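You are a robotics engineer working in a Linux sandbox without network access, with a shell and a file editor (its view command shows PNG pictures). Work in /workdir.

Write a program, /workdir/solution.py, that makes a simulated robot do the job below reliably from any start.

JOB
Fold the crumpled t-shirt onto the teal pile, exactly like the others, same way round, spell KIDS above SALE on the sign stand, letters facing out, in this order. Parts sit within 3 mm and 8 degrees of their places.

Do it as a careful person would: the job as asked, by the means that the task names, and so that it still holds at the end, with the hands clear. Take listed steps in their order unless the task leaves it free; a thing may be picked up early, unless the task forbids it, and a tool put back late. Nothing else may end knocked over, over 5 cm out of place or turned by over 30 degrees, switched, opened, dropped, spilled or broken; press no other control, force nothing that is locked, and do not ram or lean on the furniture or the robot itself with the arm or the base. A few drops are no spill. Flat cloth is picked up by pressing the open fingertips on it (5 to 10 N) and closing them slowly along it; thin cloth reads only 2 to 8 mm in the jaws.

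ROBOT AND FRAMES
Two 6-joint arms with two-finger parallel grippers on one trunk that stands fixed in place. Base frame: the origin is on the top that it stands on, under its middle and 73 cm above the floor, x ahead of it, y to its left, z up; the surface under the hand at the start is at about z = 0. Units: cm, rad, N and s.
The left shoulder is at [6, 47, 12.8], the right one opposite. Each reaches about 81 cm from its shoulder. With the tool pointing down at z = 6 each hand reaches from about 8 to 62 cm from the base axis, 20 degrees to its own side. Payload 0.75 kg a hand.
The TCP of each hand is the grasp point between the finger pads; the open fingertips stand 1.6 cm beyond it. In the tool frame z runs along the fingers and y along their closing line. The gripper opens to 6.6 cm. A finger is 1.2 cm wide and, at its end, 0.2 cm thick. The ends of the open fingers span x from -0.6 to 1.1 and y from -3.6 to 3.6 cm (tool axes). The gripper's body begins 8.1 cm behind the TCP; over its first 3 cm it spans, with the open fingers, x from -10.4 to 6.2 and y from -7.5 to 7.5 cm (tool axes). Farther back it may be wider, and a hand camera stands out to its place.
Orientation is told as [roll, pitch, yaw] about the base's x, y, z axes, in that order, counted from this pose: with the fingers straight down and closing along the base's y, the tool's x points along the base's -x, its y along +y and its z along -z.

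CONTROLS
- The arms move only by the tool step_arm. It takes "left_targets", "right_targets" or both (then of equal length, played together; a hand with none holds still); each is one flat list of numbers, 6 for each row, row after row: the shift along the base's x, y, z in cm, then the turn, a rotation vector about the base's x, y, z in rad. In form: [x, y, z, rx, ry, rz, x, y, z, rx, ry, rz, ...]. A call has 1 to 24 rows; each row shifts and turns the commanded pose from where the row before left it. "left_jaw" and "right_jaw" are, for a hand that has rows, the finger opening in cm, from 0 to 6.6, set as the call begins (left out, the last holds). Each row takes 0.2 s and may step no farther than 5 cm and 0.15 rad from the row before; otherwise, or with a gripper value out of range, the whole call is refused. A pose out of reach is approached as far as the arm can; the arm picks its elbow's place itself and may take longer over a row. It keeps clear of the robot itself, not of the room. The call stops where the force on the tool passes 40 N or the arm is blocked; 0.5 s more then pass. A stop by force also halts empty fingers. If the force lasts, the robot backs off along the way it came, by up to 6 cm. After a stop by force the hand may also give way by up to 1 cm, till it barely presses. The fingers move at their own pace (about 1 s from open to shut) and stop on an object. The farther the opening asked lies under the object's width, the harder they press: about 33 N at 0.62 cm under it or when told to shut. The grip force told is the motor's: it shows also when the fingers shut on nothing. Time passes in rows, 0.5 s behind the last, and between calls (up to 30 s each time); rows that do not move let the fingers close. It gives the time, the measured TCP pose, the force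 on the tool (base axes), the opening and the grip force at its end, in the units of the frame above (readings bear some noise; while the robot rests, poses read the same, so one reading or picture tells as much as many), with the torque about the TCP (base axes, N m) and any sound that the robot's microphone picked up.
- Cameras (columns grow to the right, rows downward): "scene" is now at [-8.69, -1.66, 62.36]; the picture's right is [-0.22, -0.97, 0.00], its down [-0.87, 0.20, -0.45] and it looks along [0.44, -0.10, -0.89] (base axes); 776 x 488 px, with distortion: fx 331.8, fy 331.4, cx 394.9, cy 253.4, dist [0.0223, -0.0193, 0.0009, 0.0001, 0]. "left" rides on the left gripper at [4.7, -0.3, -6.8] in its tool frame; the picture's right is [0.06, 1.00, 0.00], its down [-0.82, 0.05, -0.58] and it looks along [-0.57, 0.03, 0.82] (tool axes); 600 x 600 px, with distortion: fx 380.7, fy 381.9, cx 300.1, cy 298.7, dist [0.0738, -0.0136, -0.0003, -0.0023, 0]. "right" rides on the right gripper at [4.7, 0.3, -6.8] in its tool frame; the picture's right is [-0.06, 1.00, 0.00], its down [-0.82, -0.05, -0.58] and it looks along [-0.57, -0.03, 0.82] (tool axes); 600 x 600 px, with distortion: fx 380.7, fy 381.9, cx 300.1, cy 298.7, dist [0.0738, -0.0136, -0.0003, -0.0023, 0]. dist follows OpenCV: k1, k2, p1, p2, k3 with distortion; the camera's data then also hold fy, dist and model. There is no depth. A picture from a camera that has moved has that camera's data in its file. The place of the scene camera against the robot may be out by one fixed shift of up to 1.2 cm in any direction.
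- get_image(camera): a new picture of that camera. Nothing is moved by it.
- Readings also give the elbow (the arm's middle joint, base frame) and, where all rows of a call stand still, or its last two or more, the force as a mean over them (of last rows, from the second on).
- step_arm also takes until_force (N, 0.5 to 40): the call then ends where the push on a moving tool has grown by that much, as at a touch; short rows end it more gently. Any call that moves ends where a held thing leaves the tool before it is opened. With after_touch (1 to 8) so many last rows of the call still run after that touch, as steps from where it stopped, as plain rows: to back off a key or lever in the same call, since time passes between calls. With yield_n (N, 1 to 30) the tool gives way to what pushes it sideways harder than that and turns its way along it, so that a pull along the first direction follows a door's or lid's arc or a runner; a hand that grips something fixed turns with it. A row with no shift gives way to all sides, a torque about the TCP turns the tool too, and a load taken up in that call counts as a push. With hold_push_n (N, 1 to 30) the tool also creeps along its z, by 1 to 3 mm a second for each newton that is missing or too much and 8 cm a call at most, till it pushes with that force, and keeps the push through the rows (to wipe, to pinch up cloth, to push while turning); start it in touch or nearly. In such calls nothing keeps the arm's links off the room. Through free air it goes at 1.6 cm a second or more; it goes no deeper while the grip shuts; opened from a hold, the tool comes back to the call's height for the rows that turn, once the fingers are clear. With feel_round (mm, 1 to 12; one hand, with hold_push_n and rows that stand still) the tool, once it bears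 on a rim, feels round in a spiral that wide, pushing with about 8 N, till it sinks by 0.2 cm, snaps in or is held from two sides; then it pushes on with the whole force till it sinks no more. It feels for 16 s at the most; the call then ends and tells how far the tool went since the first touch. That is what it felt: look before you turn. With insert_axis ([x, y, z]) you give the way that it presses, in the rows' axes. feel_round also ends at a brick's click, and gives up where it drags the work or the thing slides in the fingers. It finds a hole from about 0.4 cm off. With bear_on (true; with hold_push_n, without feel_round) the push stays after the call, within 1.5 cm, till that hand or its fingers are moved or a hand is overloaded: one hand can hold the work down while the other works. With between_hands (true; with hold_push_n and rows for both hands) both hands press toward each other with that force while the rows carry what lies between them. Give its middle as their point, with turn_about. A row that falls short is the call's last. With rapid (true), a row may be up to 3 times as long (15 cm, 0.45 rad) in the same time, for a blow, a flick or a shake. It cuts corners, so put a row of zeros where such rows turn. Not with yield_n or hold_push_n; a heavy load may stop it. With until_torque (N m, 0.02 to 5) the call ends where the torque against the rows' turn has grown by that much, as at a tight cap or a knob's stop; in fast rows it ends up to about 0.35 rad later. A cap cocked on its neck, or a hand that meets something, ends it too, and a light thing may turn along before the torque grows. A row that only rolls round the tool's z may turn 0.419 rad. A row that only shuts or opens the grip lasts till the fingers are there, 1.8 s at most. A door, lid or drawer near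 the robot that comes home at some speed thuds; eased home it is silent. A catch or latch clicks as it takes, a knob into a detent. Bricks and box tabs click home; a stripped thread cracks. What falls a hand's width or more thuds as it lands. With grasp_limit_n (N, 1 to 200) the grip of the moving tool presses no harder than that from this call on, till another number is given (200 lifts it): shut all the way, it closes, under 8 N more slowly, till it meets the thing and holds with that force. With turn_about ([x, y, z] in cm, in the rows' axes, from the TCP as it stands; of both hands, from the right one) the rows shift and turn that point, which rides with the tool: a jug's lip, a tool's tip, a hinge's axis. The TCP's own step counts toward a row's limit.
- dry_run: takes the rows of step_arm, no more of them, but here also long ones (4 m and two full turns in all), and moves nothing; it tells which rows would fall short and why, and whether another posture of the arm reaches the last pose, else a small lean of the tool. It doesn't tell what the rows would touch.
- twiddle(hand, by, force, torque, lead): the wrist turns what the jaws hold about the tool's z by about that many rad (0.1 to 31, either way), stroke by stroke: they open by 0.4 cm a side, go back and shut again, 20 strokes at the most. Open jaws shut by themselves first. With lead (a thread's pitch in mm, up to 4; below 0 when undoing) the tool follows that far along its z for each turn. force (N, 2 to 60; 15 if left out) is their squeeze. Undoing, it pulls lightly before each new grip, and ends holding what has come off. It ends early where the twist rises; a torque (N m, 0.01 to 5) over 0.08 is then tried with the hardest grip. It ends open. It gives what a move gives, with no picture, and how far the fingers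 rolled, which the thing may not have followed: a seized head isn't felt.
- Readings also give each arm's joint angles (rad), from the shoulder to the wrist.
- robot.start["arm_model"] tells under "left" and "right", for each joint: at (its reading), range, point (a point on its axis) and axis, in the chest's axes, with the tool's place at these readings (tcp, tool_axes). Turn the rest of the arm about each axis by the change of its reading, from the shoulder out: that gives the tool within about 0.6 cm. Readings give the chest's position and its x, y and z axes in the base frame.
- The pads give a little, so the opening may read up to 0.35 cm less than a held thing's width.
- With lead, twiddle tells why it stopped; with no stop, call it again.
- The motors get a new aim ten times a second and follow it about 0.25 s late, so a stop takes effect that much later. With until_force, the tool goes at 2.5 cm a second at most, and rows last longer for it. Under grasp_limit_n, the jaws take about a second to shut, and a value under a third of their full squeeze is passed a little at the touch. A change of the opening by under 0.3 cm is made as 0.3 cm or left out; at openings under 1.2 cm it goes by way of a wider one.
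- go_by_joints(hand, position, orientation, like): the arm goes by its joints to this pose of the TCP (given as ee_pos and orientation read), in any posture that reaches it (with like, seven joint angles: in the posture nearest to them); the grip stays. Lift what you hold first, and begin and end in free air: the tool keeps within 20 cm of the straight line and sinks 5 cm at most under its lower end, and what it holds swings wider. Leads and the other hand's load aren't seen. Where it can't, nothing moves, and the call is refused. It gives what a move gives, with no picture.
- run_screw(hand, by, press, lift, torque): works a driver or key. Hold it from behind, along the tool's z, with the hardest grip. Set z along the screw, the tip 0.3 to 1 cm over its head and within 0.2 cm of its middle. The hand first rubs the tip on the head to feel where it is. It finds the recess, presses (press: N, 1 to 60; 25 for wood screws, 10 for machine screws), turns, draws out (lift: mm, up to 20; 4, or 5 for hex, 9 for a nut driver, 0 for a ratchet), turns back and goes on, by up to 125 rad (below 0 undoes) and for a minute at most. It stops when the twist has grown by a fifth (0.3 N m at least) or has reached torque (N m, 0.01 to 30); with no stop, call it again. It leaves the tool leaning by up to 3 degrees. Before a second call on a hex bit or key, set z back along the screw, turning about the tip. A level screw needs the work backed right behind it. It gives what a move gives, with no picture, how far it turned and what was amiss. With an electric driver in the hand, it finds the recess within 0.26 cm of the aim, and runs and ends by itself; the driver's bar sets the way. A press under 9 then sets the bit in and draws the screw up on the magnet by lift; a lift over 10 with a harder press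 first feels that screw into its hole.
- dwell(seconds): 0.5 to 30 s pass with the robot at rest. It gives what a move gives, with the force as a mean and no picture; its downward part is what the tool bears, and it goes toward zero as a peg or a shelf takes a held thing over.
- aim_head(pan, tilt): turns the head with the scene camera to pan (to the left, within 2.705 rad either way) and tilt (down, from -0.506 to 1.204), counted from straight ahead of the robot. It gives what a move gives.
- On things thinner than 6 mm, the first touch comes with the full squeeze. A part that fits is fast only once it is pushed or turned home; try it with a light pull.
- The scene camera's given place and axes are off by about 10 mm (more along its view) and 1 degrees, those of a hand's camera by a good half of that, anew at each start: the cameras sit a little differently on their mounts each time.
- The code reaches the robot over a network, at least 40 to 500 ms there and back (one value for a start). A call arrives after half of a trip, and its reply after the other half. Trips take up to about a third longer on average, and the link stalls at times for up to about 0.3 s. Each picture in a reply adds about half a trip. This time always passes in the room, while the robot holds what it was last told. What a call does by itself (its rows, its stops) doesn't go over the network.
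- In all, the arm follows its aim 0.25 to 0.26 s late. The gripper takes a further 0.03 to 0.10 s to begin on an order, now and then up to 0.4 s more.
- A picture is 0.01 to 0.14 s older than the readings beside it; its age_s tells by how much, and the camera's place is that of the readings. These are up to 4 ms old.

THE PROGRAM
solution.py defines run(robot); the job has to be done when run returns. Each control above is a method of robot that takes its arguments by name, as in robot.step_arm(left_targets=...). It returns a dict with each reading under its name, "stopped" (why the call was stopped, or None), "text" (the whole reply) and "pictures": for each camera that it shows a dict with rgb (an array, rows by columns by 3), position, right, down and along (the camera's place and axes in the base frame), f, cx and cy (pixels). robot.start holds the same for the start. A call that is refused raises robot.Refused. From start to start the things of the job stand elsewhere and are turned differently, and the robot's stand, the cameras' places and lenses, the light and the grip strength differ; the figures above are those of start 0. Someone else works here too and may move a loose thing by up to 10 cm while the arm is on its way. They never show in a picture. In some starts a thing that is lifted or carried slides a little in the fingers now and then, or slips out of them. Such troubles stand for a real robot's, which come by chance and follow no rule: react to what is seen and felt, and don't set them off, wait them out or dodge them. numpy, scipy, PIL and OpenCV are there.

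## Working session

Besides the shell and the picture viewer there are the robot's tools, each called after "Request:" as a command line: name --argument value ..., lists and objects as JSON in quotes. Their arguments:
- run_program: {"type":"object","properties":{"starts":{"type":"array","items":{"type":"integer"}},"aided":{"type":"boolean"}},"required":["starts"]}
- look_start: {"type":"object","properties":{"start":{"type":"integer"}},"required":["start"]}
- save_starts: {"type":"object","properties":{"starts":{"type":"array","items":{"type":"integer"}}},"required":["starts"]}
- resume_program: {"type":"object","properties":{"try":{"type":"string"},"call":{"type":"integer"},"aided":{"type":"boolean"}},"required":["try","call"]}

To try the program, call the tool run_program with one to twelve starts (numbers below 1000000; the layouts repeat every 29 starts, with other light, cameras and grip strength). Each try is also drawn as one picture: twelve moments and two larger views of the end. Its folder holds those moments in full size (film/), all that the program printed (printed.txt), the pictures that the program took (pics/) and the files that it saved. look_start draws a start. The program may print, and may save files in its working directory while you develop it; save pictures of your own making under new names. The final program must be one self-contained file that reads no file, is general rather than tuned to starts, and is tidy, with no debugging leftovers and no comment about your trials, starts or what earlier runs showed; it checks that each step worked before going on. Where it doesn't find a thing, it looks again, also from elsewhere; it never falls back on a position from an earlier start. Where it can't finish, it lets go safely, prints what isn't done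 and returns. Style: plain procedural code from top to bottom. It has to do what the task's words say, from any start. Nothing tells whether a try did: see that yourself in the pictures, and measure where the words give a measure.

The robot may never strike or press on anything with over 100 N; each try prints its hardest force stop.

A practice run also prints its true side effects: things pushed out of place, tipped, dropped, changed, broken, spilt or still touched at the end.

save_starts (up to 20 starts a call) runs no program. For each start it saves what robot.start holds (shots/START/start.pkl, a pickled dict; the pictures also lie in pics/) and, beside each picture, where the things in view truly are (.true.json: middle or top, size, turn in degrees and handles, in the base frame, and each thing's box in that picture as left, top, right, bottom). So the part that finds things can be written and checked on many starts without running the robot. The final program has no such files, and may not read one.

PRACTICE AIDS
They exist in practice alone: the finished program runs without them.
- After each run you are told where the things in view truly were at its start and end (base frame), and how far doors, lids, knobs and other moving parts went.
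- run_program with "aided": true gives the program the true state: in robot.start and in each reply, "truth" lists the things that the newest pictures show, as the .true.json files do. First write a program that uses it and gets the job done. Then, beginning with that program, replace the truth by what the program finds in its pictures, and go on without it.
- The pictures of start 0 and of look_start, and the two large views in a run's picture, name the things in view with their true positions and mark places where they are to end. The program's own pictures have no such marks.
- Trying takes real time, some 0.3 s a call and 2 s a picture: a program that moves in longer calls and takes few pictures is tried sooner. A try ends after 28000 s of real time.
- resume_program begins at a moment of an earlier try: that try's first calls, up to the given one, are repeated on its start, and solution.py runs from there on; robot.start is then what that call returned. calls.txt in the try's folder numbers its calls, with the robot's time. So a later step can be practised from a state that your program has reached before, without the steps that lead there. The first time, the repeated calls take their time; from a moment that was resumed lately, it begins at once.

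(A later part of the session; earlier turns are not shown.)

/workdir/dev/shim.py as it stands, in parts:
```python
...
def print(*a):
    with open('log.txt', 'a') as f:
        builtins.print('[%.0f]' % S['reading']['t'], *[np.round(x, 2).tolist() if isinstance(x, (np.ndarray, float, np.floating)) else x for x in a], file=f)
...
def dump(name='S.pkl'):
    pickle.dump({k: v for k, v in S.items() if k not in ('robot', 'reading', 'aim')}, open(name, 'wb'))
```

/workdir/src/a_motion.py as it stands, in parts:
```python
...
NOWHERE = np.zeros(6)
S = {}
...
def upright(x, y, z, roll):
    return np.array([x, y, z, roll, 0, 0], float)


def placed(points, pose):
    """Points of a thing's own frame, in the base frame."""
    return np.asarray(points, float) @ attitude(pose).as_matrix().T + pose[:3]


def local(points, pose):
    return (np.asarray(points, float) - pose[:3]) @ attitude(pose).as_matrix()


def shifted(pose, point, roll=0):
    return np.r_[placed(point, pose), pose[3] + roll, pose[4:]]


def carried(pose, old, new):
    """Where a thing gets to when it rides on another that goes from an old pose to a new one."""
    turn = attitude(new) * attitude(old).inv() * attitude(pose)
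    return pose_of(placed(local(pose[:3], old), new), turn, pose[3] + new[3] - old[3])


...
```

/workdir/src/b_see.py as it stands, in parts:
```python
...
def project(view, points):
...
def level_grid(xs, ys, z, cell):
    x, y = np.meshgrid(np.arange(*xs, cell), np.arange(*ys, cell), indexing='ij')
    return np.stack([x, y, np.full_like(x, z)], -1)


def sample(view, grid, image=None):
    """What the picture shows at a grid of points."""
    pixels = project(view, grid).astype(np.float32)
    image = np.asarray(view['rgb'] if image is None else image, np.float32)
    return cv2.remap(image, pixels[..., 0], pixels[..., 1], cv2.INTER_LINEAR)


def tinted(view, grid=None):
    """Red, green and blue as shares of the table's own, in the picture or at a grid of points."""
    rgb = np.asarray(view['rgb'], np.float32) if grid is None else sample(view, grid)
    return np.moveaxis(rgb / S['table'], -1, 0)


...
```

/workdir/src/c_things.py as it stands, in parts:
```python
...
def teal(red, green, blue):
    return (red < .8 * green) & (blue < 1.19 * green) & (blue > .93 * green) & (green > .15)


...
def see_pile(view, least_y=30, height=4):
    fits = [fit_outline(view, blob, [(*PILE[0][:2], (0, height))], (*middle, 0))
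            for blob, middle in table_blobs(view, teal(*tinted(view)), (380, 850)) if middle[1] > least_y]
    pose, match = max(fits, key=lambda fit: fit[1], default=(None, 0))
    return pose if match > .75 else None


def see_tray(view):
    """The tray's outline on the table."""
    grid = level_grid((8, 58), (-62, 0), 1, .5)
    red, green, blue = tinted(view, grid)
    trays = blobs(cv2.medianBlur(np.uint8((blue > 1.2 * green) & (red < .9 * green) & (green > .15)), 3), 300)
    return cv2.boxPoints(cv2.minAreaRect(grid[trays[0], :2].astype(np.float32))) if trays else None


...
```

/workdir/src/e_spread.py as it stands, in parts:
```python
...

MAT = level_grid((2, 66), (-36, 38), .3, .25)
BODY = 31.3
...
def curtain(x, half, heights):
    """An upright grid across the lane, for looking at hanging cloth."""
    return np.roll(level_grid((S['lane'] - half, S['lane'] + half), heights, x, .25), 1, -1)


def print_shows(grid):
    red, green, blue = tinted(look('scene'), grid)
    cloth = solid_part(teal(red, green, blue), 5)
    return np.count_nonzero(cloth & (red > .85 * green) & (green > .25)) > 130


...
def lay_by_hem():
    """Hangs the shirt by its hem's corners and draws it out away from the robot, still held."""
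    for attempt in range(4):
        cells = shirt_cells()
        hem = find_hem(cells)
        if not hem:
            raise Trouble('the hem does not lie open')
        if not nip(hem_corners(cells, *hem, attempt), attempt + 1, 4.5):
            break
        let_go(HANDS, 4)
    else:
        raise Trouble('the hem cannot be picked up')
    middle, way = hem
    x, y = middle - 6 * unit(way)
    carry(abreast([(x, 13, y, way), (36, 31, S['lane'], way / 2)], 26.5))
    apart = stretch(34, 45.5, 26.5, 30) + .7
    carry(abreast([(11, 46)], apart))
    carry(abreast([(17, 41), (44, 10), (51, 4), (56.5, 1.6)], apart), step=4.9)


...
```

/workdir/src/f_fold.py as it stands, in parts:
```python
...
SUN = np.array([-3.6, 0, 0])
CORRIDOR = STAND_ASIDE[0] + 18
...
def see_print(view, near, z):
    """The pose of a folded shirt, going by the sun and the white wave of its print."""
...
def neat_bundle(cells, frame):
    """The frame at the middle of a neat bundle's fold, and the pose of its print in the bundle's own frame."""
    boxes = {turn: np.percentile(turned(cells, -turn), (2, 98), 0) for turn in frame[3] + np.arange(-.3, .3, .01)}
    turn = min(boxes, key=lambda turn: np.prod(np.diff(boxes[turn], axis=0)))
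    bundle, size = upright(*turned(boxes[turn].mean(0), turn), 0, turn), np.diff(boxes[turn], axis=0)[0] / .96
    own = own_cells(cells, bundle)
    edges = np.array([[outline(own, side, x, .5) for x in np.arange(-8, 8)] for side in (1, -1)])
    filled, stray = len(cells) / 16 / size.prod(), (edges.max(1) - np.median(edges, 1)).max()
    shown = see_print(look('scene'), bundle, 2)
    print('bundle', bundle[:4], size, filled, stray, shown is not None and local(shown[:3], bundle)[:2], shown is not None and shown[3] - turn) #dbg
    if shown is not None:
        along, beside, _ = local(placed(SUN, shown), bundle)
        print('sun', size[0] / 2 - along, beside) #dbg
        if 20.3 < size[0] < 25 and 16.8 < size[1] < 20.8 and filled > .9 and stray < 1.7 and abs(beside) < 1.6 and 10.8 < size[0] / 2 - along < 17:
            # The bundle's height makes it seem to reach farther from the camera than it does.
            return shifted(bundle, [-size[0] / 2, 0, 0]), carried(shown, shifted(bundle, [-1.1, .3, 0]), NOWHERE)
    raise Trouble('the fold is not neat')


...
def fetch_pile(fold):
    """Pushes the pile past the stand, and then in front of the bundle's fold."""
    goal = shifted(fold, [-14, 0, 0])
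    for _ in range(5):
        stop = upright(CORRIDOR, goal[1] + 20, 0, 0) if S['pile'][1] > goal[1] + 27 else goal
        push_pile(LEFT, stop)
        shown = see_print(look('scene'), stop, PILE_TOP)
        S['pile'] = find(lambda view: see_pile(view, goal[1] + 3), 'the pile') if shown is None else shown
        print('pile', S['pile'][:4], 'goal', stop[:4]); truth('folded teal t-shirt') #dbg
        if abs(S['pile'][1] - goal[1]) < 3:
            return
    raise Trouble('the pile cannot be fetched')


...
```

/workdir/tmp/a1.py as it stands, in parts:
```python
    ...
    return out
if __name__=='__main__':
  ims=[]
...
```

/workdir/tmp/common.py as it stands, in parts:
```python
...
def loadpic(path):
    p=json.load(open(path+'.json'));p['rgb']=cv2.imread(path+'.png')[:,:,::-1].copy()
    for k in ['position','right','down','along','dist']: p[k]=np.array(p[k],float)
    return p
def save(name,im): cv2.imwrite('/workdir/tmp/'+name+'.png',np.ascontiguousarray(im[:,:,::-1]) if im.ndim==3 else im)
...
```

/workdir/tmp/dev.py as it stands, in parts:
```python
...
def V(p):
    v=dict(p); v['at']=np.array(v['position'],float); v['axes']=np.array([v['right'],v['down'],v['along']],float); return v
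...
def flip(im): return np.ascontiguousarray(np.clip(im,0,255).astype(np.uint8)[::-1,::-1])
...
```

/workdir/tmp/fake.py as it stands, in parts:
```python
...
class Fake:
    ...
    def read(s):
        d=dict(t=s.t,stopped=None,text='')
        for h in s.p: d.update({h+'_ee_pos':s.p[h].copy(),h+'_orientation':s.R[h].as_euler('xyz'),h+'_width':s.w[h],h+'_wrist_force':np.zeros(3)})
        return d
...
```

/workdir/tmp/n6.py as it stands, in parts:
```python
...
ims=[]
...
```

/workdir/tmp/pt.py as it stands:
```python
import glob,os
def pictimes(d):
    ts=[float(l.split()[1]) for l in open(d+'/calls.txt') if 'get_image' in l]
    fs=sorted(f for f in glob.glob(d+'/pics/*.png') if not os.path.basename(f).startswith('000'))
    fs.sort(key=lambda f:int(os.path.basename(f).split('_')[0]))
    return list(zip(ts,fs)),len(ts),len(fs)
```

View /workdir/runs/069_start206/film.png

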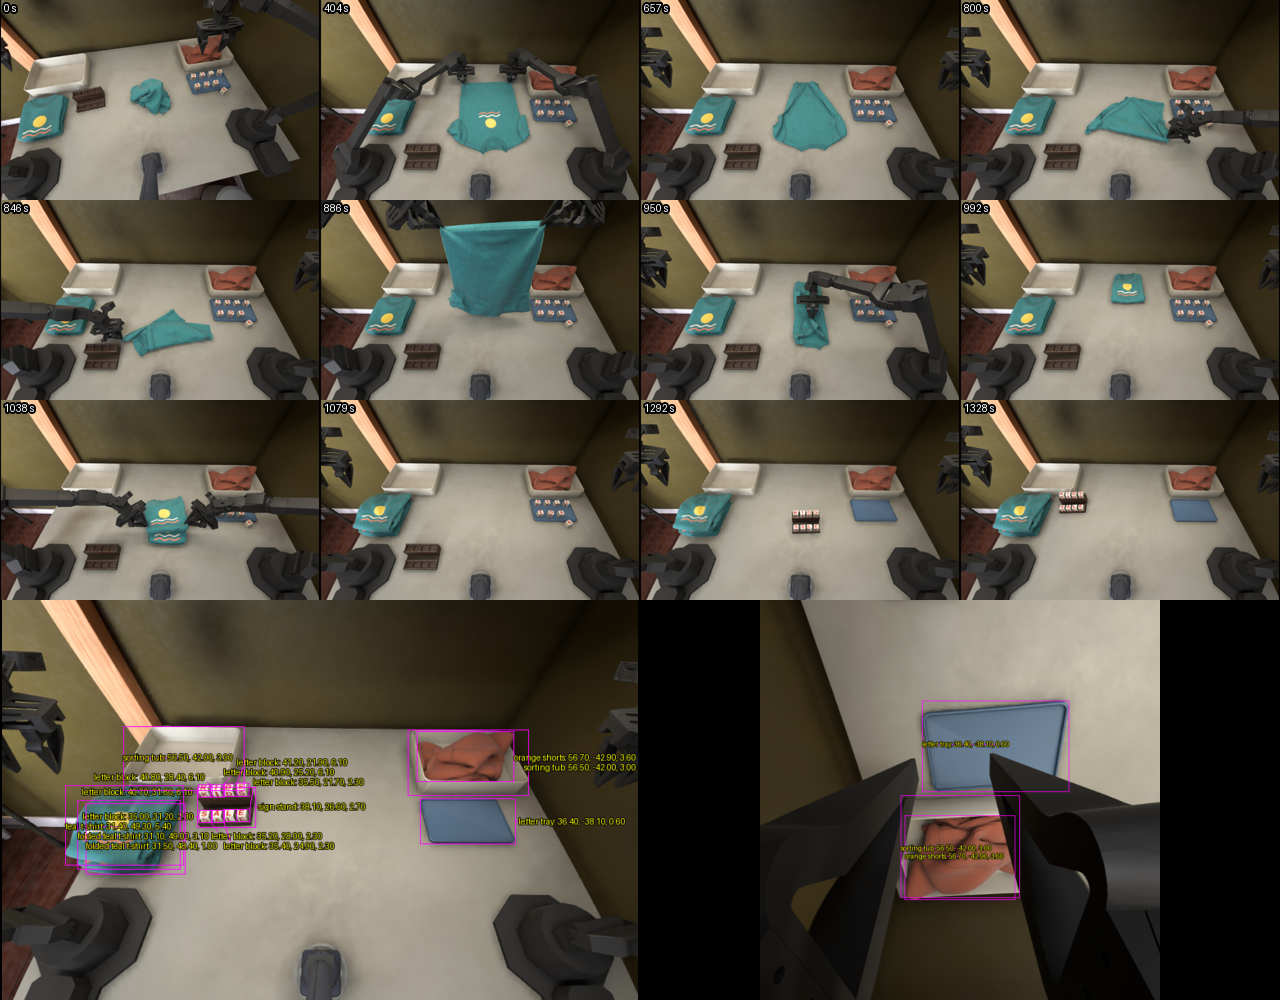

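```bash
cd /workdir/tmp; cat > mk.py <<'E'
from dev import *
from pt import pictimes
for d in sorted(glob.glob('/workdir/runs/%s_start*'%sys.argv[1])):
    P,a,b=pictimes(d); v=V(loadpic(P[0][1][:-4]))
    S['table']=np.median(sample(v, level_grid((10, 60), (-20, 20), 0, 1)), (0, 1))
    tray=see_tray(v)
    pickle.dump(dict(table=S['table'],fix={k:np.zeros(6) for k in ('scene','left','right')},tray=tray,lane=np.clip(tray[:,1].max()+25,-4,2.5)),open(d+'/S.pkl','wb'))
    print(d[-3:],a,b,end='; ')
E
python mk.py 069
cat > fin.py <<'E'
from dev import *
from pt import pictimes
from PIL import Image
cols=[]
for d in sorted(glob.glob('/workdir/runs/%s_start*'%sys.argv[1])):
    if 'Done' not in open(d+'/printed.txt').read(): continue
    if len(sys.argv)>2 and d[-3:] not in sys.argv[2:]: continue
    S.update(pickle.load(open(d+'/S.pkl','rb')))
    P,a,b=pictimes(d)
    first=[i for i,p in enumerate(P) if 'right' in p[1] and p[0]>100][0]
    sc=[p for p in P[:first] if 'scene' in p[1]]
    # last picture with the print high in front
    front=None
    for p in sc[::-1]:
        v=V(loadpic(p[1][:-4])); a=see_print(v,np.array([27,S['lane']]),6)
        if a is not None and abs(a[1]-S['lane'])<5: front=(v,a); break
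    v,a=front
    im1=flip(sample(v,level_grid(a[0]+np.array([-16,16]),a[1]+np.array([-14,14]),5.5,.1)))[:320,:280]
    v=V(loadpic([p for p in P if 'scene' in p[1]][-1][1][:-4])); pile=see_pile(v,30,6)
    if pile is None: pile=np.array([31,46.])
    u=project(v,[pile[0],pile[1],4]).astype(int); rgb=np.pad(v['rgb'],((100,100),(100,100),(0,0)))
    im2=cv2.resize(rgb[u[1]+100-60:u[1]+100+60,u[0]+100-70:u[0]+100+70],None,fx=2,fy=2,interpolation=cv2.INTER_CUBIC)
    im=np.vstack([im1,im2]); im=(255*(im/255.)**.8).astype(np.uint8); cv2.putText(im,d[-3:],(3,18),0,.6,(255,255,0),2); cols.append(im)
while len(cols)%5: cols.append(0*cols[0])
Image.fromarray(np.vstack([np.hstack(cols[i:i+5]) for i in range(0,len(cols),5)])).save('m.png')
E
python fin.py 069
```

```text
200 179 179; 201 136 136; 202 143 143; 203 150 150; 204 193 193; 205 111 111; 206 217 217; 207 176 176; 208 153 153; 209 211 211; 210 170 170; 223 140 140; 
```

View /workdir/tmp/m.png

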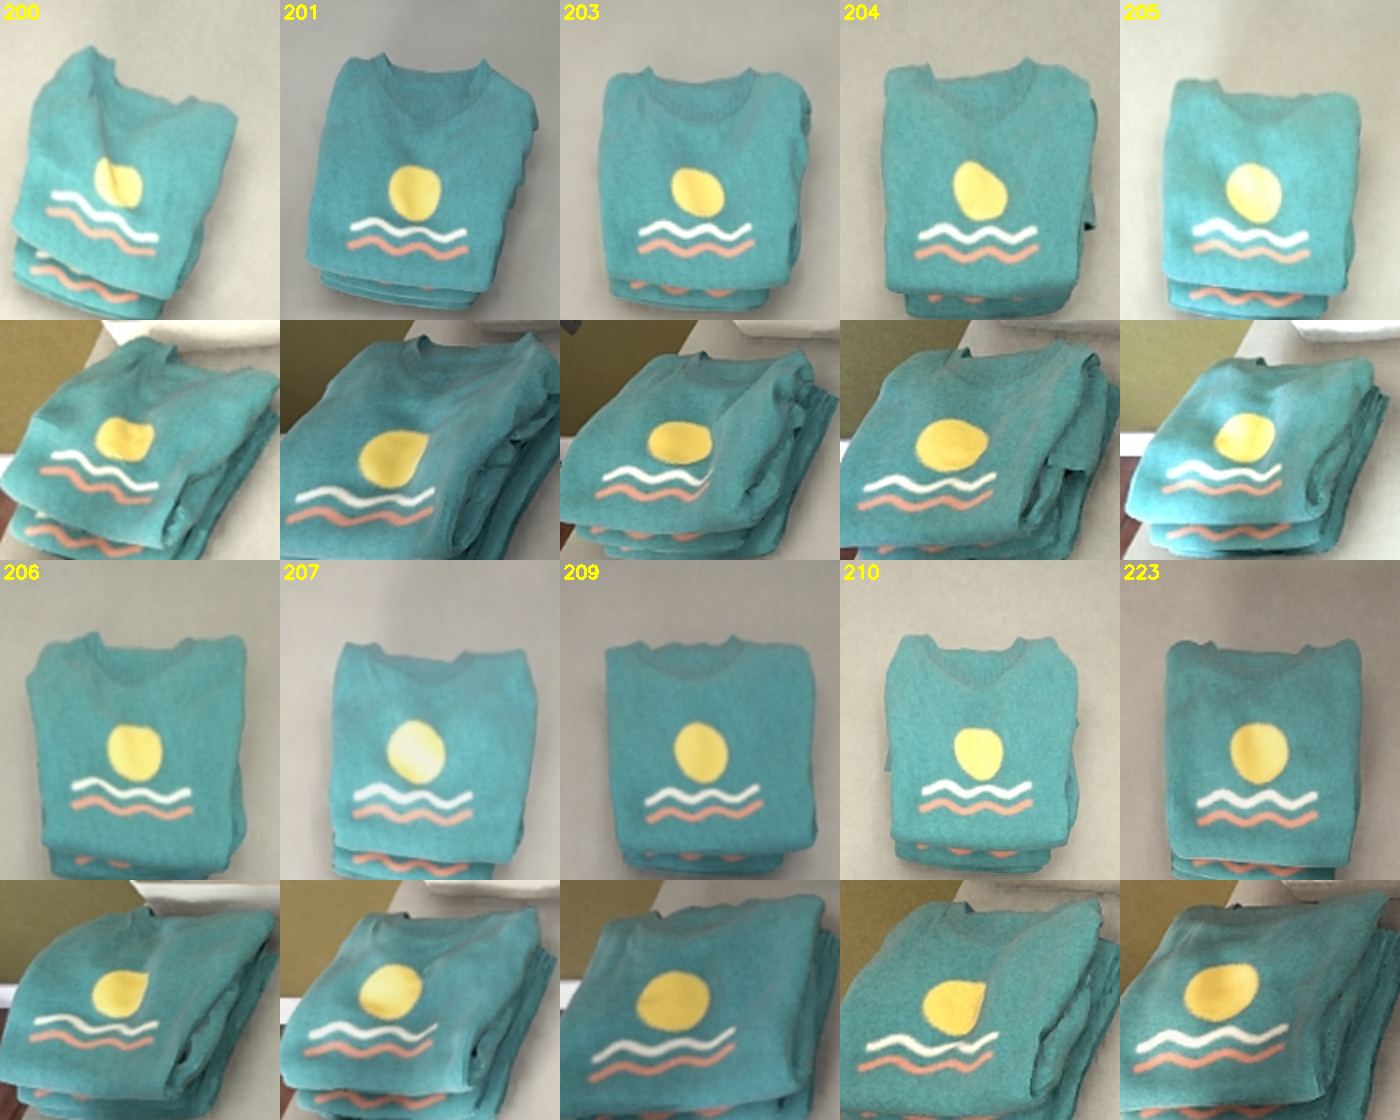

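```bash
cd /workdir/tmp; cat > fin2.py <<'E'
from dev import *
from pt import pictimes
from PIL import Image
cols=[]
for d in sorted(glob.glob('/workdir/runs/%s_start*'%sys.argv[1])):
    if 'Done' not in open(d+'/printed.txt').read(): continue
    if len(sys.argv)>2 and d[-3:] not in sys.argv[2:]: continue
    S.update(pickle.load(open(d+'/S.pkl','rb')))
    P,a,b=pictimes(d)
    first=[i for i,p in enumerate(P) if 'right' in p[1] and p[0]>100][0]
    sc=[p for p in P[:first] if 'scene' in p[1]]
    for i in range(len(sc)-1,0,-1):
        v=V(loadpic(sc[i][1][:-4])); a=see_print(v,np.array([27,S['lane']]),6)
        if a is not None and abs(a[1]-S['lane'])<5: break
    v0=V(loadpic(sc[i-3][1][:-4])); pile=see_print(v0,np.array([27,S['lane']]),4.2)
    cells_view=v0
    b=see_print(v0,np.array([51,S['lane']]),2)
    row=[]
    for vv,fr,z in ((v0,b,1.),(v0,pile,4.2),(v,pile,4.2)):
        im=np.clip(sample(vv,placed(level_grid((-15,17),(-14,14),z,.125),fr)),0,255).astype(np.uint8)[:256,:224].copy()
        im=(255*(im/255.)**.8).astype(np.uint8)
        if fr is pile:
            cv2.rectangle(im,(int((14-9.45)*8),int((15-11.45)*8)),(int((14+9.45)*8),int((15+11.45)*8)),(255,0,0),1)
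            for k in (1,2,3): cv2.line(im,(20,int((15-11.45+k)*8)),(30,int((15-11.45+k)*8)),(255,0,0),1)
        row.append(flip(im))
    im=np.vstack([row[0],row[2]] if len(sys.argv)==2 else row); cv2.putText(im,d[-3:],(3,18),0,.6,(255,255,0),2); cols.append(im)
    print(d[-3:],'t',sc[i][0],'pile',pile[[0,1,3]],'sun on pile',local(placed(SUN,a),pile)[:2],a[3]-pile[3])
while len(cols)%5: cols.append(0*cols[0])
Image.fromarray(np.vstack([np.hstack(cols[i:i+5]) for i in range(0,len(cols),5)])).save('m.png')
E
python fin2.py 069
```

```text
200 t 763.7 pile [23.97 -0.23 -0.33] sun on pile [ 0.38 -0.73] -0.17463183079877953
201 t 410.7 pile [24.86  1.7  -0.14] sun on pile [-1.54 -0.74] 0.010695341425049437
203 t 396.3 pile [25.16  3.05 -0.07] sun on pile [-0.66 -0.49] 0.03101897163303094
204 t 811.3 pile [29.65 -3.86  0.05] sun on pile [-0.43  0.42] -0.07105771188886002
205 t 351.8 pile [24.69 -2.63 -0.07] sun on pile [ 0.34 -0.1 ] -0.06581648469763927
206 t 1047.7 pile [25.18 -2.11 -0.02] sun on pile [0.34 0.14] -0.11185159545246649
207 t 738.0 pile [26.45 -5.21 -0.13] sun on pile [0.93 0.85] 0.03303071779973292
209 t 934.7 pile [25.64 -3.77 -0.04] sun on pile [-0.26  0.56] 0.07400516604091452
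210 t 802.6 pile [24.98 -3.99 -0.08] sun on pile [-0.44  0.04] 0.05710831657663526
223 t 308.5 pile [27.98 -1.97 -0.09] sun on pile [0.84 0.18] 0.08314461809763263
```

View /workdir/tmp/m.png

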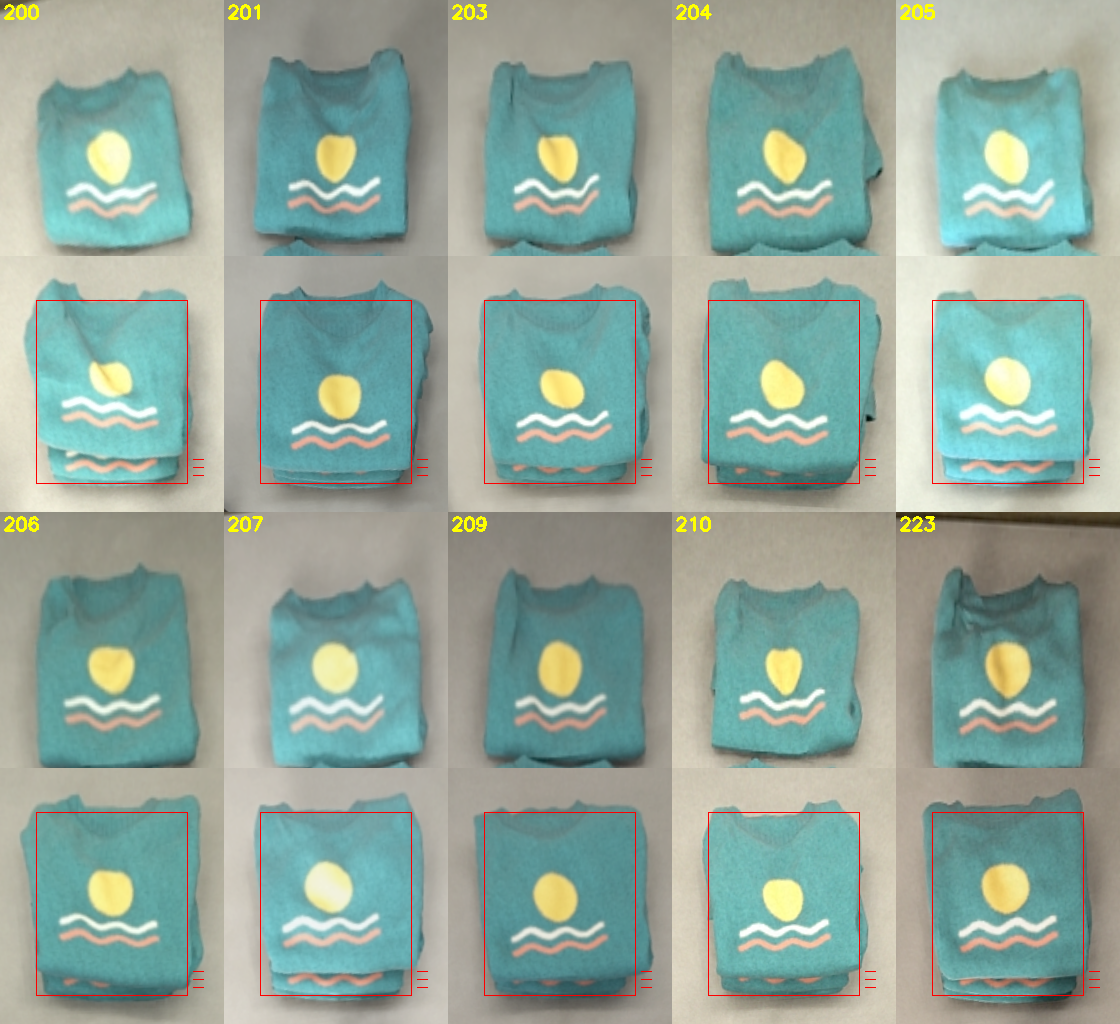

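```bash
cd /workdir/tmp; cat h2.py; grep -vE "step_arm$|get_image$" ../runs/069_start200/calls.txt | head; cat > tl.py <<'E'
from pt import pictimes
import sys
for s in sys.argv[2:]:
    P,a,b=pictimes(f'/workdir/runs/{sys.argv[1]}_start{s}'); print(s,*[int(t) for t,f in P if 'scene' in f and t>50])
E
python tl.py 069 200 208 209 206
```

```text
# h2.py RUN ncols start:t0:t1 ...  -> top views at each 'laid' line with the next nips marked
import re,glob,os,sys
from dev import *
from pt import pictimes
from common import loadpic
run=sys.argv[1]; ims=[]; res=float(os.environ.get('RES',.33))
for a in sys.argv[3:]:
    s,t0,t1=a.split(':'); d=f'/workdir/runs/{run}_start{s}'
    P,a,b=pictimes(d); P=[p for p in P if 'scene' in p[1]]; fix=pickle.load(open(d+'/S.pkl','rb'))['fix']['scene']
    L=open(d+'/log.txt').read().split('\n')
    for k,l in enumerate(L):
        if re.search(r'\] laid \d',l):
            t=int(l[1:l.index(']')])
            if not int(t0)<=t<=int(t1): continue
            i=min(range(len(P)),key=lambda i:abs(P[i][0]-t)); f=P[i][1]
            v=corrected(V(loadpic(f[:-4])),fix); im=flip(sample(v,level_grid((10,62),(-33,33),.3,res))); H,W=im.shape[:2]
            q=l.split(); cv2.putText(im,f'{s} t{t} {float(q[2]):.0f}{"d" if q[3]=="True" else "u"} {L[k+1].split()[-1][:4]}',(2,12),0,.42,(255,255,0))
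            for x in L[k+1:]:
                if re.search(r'laid|pose|sag',x): break
                m=re.search(r'\] nip (\w+) \[([-\d.]+), ([-\d.]+)',x)
                if m: cv2.circle(im,(int(W-1-(float(m[3])+33)/res),int(H-1-(float(m[2])-10)/res)),3,(255,0,0) if m[1]=='right' else (255,255,255),-1)
            ims.append(im)
save('m',grid(ims,int(sys.argv[2])))
1 1.2 s aim_head
200 55 55 83 100 101 115 116 121 127 142 154 154 160 166 183 184 190 195 214 220 221 233 246 254 265 267 275 275 293 309 310 313 337 355 355 370 371 371 377 382 396 396 402 408 426 433 433 446 459 467 478 486 487 504 520 521 524 548 568 569 583 583 589 595 609 615 616 628 641 649 661 669 669 686 703 704 719 735 753 754 763 780 797 798 799 815 840 1077 1104
208 55 56 79 101 101 115 116 121 127 144 145 150 168 190 205 206 207 207 213 219 233 233 239 245 260 260 266 271 289 289 295 301 328 350 350 367 369 369 375 380 398 398 403 408 426 426 432 438 455 475 492 515 539 561 561 574 575 576 581 587 600 600 606 612 625 625 631 637 651 651 656 662 686 705 705 720 721 721 727 732 745 746 751 757 770 770 776 782 797 798 803 809 833 852 852 866 867 868 868 874 879 893 893 899 916 934 948 950 951 951 956 962 975 976 977 982 988 1006 1012 1012 1024 1037 1050 1064 1072 1083 1092 1092 1109 1127 1127 1144 1161 1204 1220 1238 1253 1269
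209 71 87 87 100 100 106 110 122 122 127 132 144 144 149 154 166 166 172 177 199 215 215 228 228 233 238 251 251 256 273 293 307 308 308 313 318 330 330 335 340 357 363 363 374 385 393 403 410 410 426 442 442 456 471 534 549 549 571 587 593 609 609 626 627 628 628 633 638 650 650 655 660 672 672 677 682 694 694 699 715 733 746 747 748 748 753 758 770 771 776 781 794 800 800 812 823 830 841 842 849 849 865 881 881 896 910 926 927 934 949 965 965 966 989 1206 1235
206 51 79 80 107 122 122 136 137 138 138 143 148 162 162 167 172 188 202 202 207 212 225 225 230 235 257 274 274 287 287 293 298 310 310 316 321 336 349 349 355 359 373 373 378 378 383 397 403 403 409 409 423 446 467 480 481 482 482 487 493 505 506 511 516 531 544 544 550 555 568 568 573 578 594 611 625 631 631 643 656 669 682 698 724 740 740 754 754 760 765 780 799 812 813 818 823 836 836 841 846 859 860 861 861 867 867 872 885 892 892 904 917 929 930 939 950 958 959 975 991 991 1007 1022 1038 1039 1047 1063 1079 1079 1080 1104 1292 1318
```

```bash
cd /workdir/tmp; cat > sh4.py <<'E'
# sh4.py RUN ncols s:t0:t1 ... -> rectified scene pictures, duplicates dropped
import os
from dev import *
from pt import pictimes
from PIL import Image
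run,n=sys.argv[1],int(sys.argv[2]); res=float(os.environ.get('RES',.3)); box=eval(os.environ.get('BOX','(8,66),(-30,30)')); ims=[]
for a in sys.argv[3:]:
    s,t0,t1=a.split(':'); d=f'/workdir/runs/{run}_start{s}'
    P=[p for p in pictimes(d)[0] if 'scene' in p[1] and int(t0)<=p[0]<int(t1)+1]
    for i,(t,f) in enumerate(P):
        if i+1<len(P) and P[i+1][0]-t<2.2: continue
        im=flip(sample(V(loadpic(f[:-4])),level_grid(*box,float(os.environ.get('Z',.3)),res))); im=(255*(im/255.)**.8).astype(np.uint8)
        cv2.putText(im,f'{s} {t:.0f}',(2,12),0,.42,(255,255,0)); ims.append(im)
while len(ims)%n: ims.append(0*ims[0])
Image.fromarray(np.vstack([np.hstack(ims[i:i+n]) for i in range(0,len(ims),n)])).save('m.png')
E
python sh4.py 069 7 200:686:799 206:631:698 208:1083:1204 209:393:471 204:290:420
```

```text
(no output)
```

View /workdir/tmp/m.png

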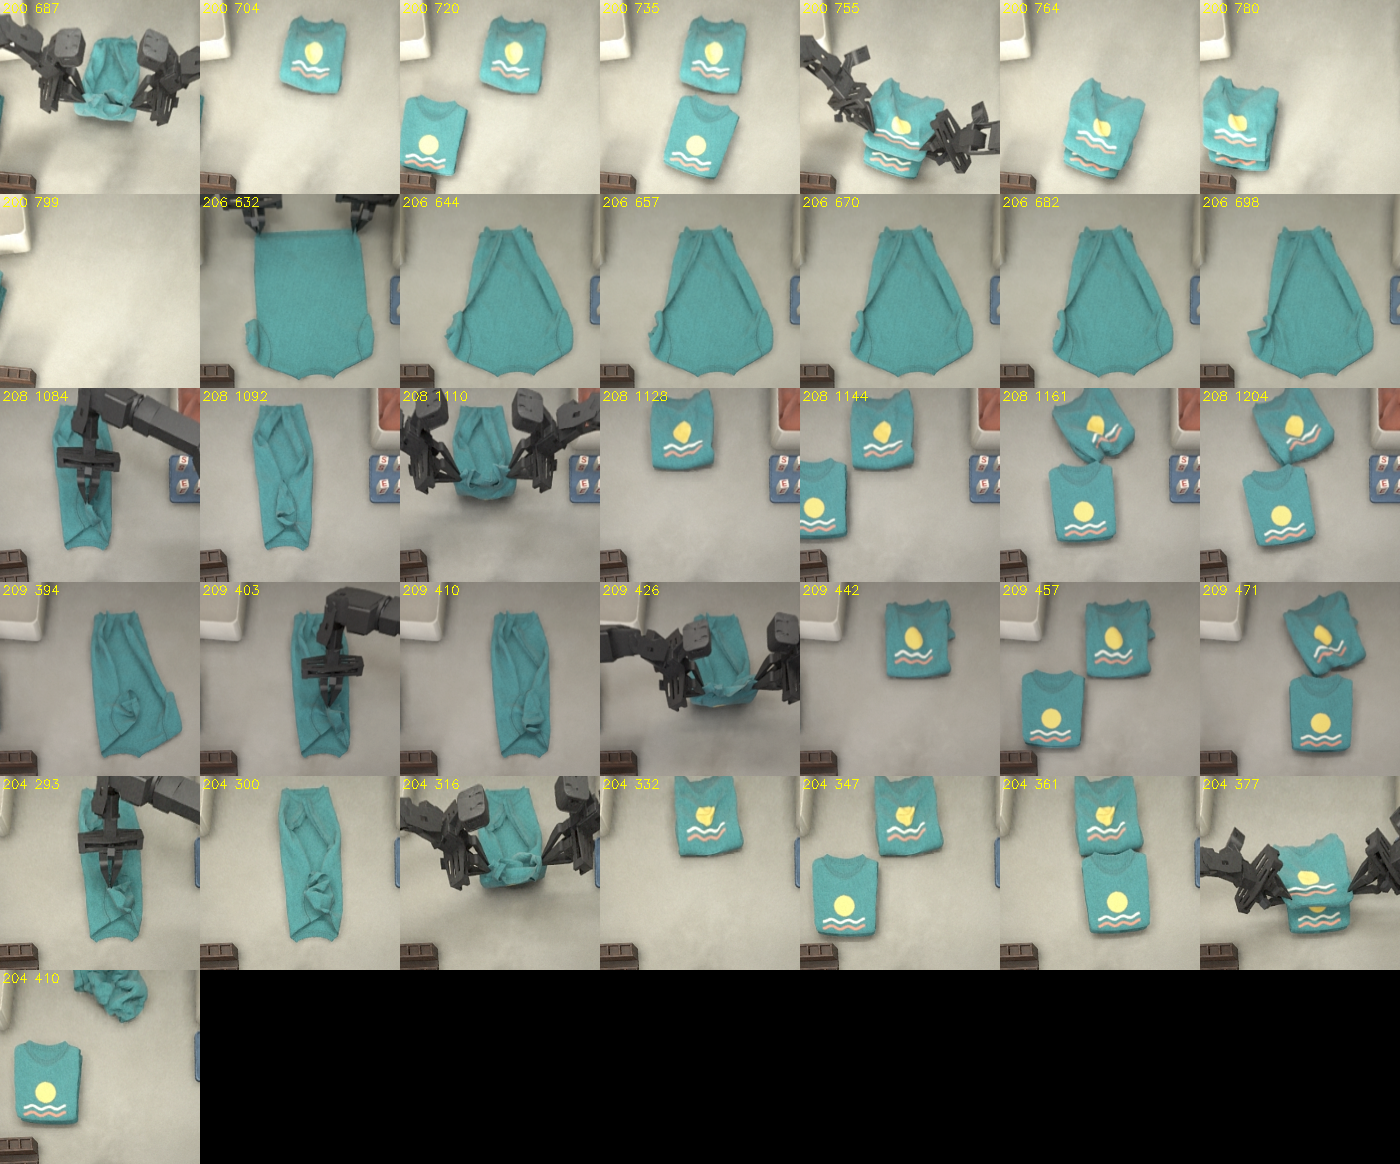

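```bash
cd /workdir/tmp; cat > n8.py <<'E'
from dev import *
from pt import pictimes
for d in sorted(glob.glob('/workdir/runs/069_start*')):
    S.update(pickle.load(open(d+'/S.pkl','rb')))
    P=[p for p in pictimes(d)[0] if 'scene' in p[1]]
    v0=V(loadpic(P[0][1][:-4])); home=see_pile(v0)
    for i,(t,f) in enumerate(P[:-1]):
        if not (12<t-P[i-1][0]<19 and 12<P[i+1][0]-t<19 and t-P[i-2][0]<20): continue
        v=V(loadpic(f[:-4])); b=see_print(v,np.array([51,S['lane']]),2); p=see_print(v,np.array([28,S['lane']+20]),4.2)
        if b is None or p is None: continue
        g=level_grid((34,52),(b[1]-6,b[1]+6),.3,.1); fold=g[teal(*tinted(v,g)).mean(1)>.5][0,0,0]
        q=see_print(V(loadpic(P[i+1][1][:-4])),np.array([27,S['lane']]),4.2)
        print(d[-3:],int(t),'home',home[[0,1,3]],'fold %.1f y %.1f'%(fold,b[1]),'mid',p[[0,1,3]],'gap %.1f'%(fold-p[0]),'end',q[[0,1,3]],'gap %.1f'%(fold-q[0]))
E
python n8.py; RES=.12 BOX="(14,36),(6,26)" python sh4.py 069 6 206:631:698
```

```text
200 719 home [29.83 37.85 -0.11] fold 38.2 y -5.2 mid [24.32 19.33 -0.16] gap 13.9 end [23.97 -0.23 -0.33] gap 14.2
201 366 home [31.76 48.2   0.03] fold 38.7 y 0.8 mid [25.49 21.32 -0.15] gap 13.2 end [24.86  1.7  -0.14] gap 13.8
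203 356 home [33.95 49.54  0.05] fold 38.1 y 2.7 mid [25.7  22.69 -0.11] gap 12.4 end [25.16  3.05 -0.07] gap 12.9
204 346 home [32.13 46.48  0.04] fold 42.2 y -1.3 mid [28.59 15.52  0.  ] gap 13.6 end [29.61 -4.69  0.1 ] gap 12.6
204 772 home [32.13 46.48  0.04] fold 42.4 y -1.5 mid [29.46 16.44 -0.01] gap 12.9 end [29.65 -3.86  0.05] gap 12.7
206 1007 home [30.73 48.37 -0.02] fold 38.6 y -2.9 mid [24.44 18.47 -0.08] gap 14.2 end [25.18 -2.11 -0.02] gap 13.4
207 698 home [31.53 39.01 -0.04] fold 39.0 y -6.0 mid [27.97 14.9  -0.06] gap 11.0 end [26.45 -5.21 -0.13] gap 12.6
208 1144 home [34.18 53.9  -0.01] fold 41.6 y 5.3 mid [31.41 24.11  0.03] gap 10.2 end [30.32  4.74  0.09] gap 11.3
209 456 home [31.27 38.05  0.12] fold 37.3 y -4.2 mid [26.71 13.49 -0.02] gap 10.6 end [25.41 -5.96  0.01] gap 11.9
209 896 home [31.27 38.05  0.12] fold 38.1 y -3.8 mid [26.2  15.59 -0.02] gap 11.9 end [25.64 -3.77 -0.04] gap 12.5
210 757 home [32.41 40.2   0.02] fold 38.3 y -3.3 mid [25.41 15.18 -0.11] gap 12.9 end [24.98 -3.99 -0.08] gap 13.3
223 267 home [31.53 46.48 -0.01] fold 43.3 y -2.1 mid [27.83 17.9  -0.11] gap 15.5 end [27.98 -1.97 -0.09] gap 15.3
```

View /workdir/tmp/m.png

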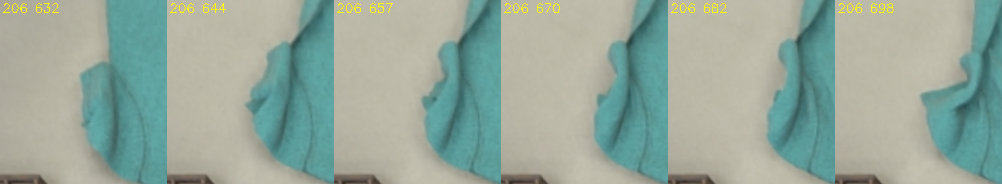

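```bash
cd /workdir; python - <<'E'
p='src/f_fold.py'; s=open(p).read()
s=s.replace('''    goal = shifted(fold, [-14, 0, 0])
    for _ in range(5):
        stop = upright(CORRIDOR, goal[1] + 20, 0, 0) if S['pile'][1] > goal[1] + 27 else goal
''','''    goal = shifted(fold, [-14.5, 0, 0])
    for attempt in range(8):
        x, y = (S['pile'] - goal)[:2]
        stop = upright(min(CORRIDOR, goal[0] + 1), goal[1] + 20, 0, 0) if y > 27 else goal
        if 15 < y <= 27 and x > 2.6 and attempt < 4:
            # So far ahead, the pile would catch the bundle's corner: it is taken back for another run.
            stop = upright(max(goal[0], CORRIDOR - 1), goal[1] + 32, 0, 0)
''')
s=s.replace('''            # The bundle's height makes it seem to reach farther from the camera than it does.
            return shifted(bundle, [-size[0] / 2, 0, 0]), carried(shown, shifted(bundle, [-1.1, .3, 0]), NOWHERE)''','''            return shifted(bundle, [-size[0] / 2, 0, 0]), carried(shown, shifted(bundle, [0, .3, 0]), NOWHERE)''')
open(p,'w').write(s)
p='src/e_spread.py'; s=open(p).read()
s=s.replace("MAT = level_grid((2, 66)","MAT = level_grid((2, 70)")
s=s.replace("[(17, 41), (44, 10), (51, 4), (56.5, 1.6)]","[(17, 41), (45, 10), (52.3, 4), (57.8, 1.6)]")
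open(p,'w').write(s)
E
cd tmp; cat > lays.py <<'E'
from dev import *
import dev
from pt import pictimes
from PIL import Image
dev.print=lambda *a:None
def lays(d):
    S.update(pickle.load(open(d+'/S.pkl','rb')))
    P=[p for p in pictimes(d)[0] if 'scene' in p[1]]; out=[]
    for i in range(3,len(P)-1):
        if 4.3<P[i][0]-P[i-1][0]<7.2 and P[i-1][0]-P[i-2][0]<.7 and P[i][0]>60:
            vh=V(loadpic(P[i-1][1][:-4])); v=V(loadpic(P[i][1][:-4]))
            g=curtain(40,14,(30,36))
            if teal(*tinted(vh,g)).mean()<.1: continue
            dev.look=lambda c:vh
            under=print_shows(curtain(40,14,(14,42)))
            out.append((P[i][0],under,vh,v))
    return out
if __name__=='__main__':
    n=int(sys.argv[2]); ims=[]
    for a in sys.argv[3:]:
        d=f'/workdir/runs/{sys.argv[1]}_start{a}'; last=0
        for t,under,vh,v in lays(d):
            top=flip(sample(v,level_grid((12,60),(S['lane']-27,S['lane']+27),.3,.5)))
            hang=np.clip(sample(vh,curtain(40,27,(2,44))),0,255).astype(np.uint8).transpose(1,0,2)[::-1,::-1]
            hang=cv2.resize(hang,(top.shape[1],84),interpolation=cv2.INTER_AREA)
            im=np.vstack([hang,top]); im=(255*(im/255.)**.8).astype(np.uint8)
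            cv2.putText(im,f'{a} {t:.0f}{"d" if under else "u"}',(2,96),0,.4,(255,0,0) if t-last>48 else (255,255,0)); last=t; ims.append(im)
    while len(ims)%n: ims.append(0*ims[0])
    Image.fromarray(np.vstack([np.hstack(ims[i:i+n]) for i in range(0,len(ims),n)])).save('m.png')
E
python lays.py 069 14 202 208 207
```

```text
(no output)
```

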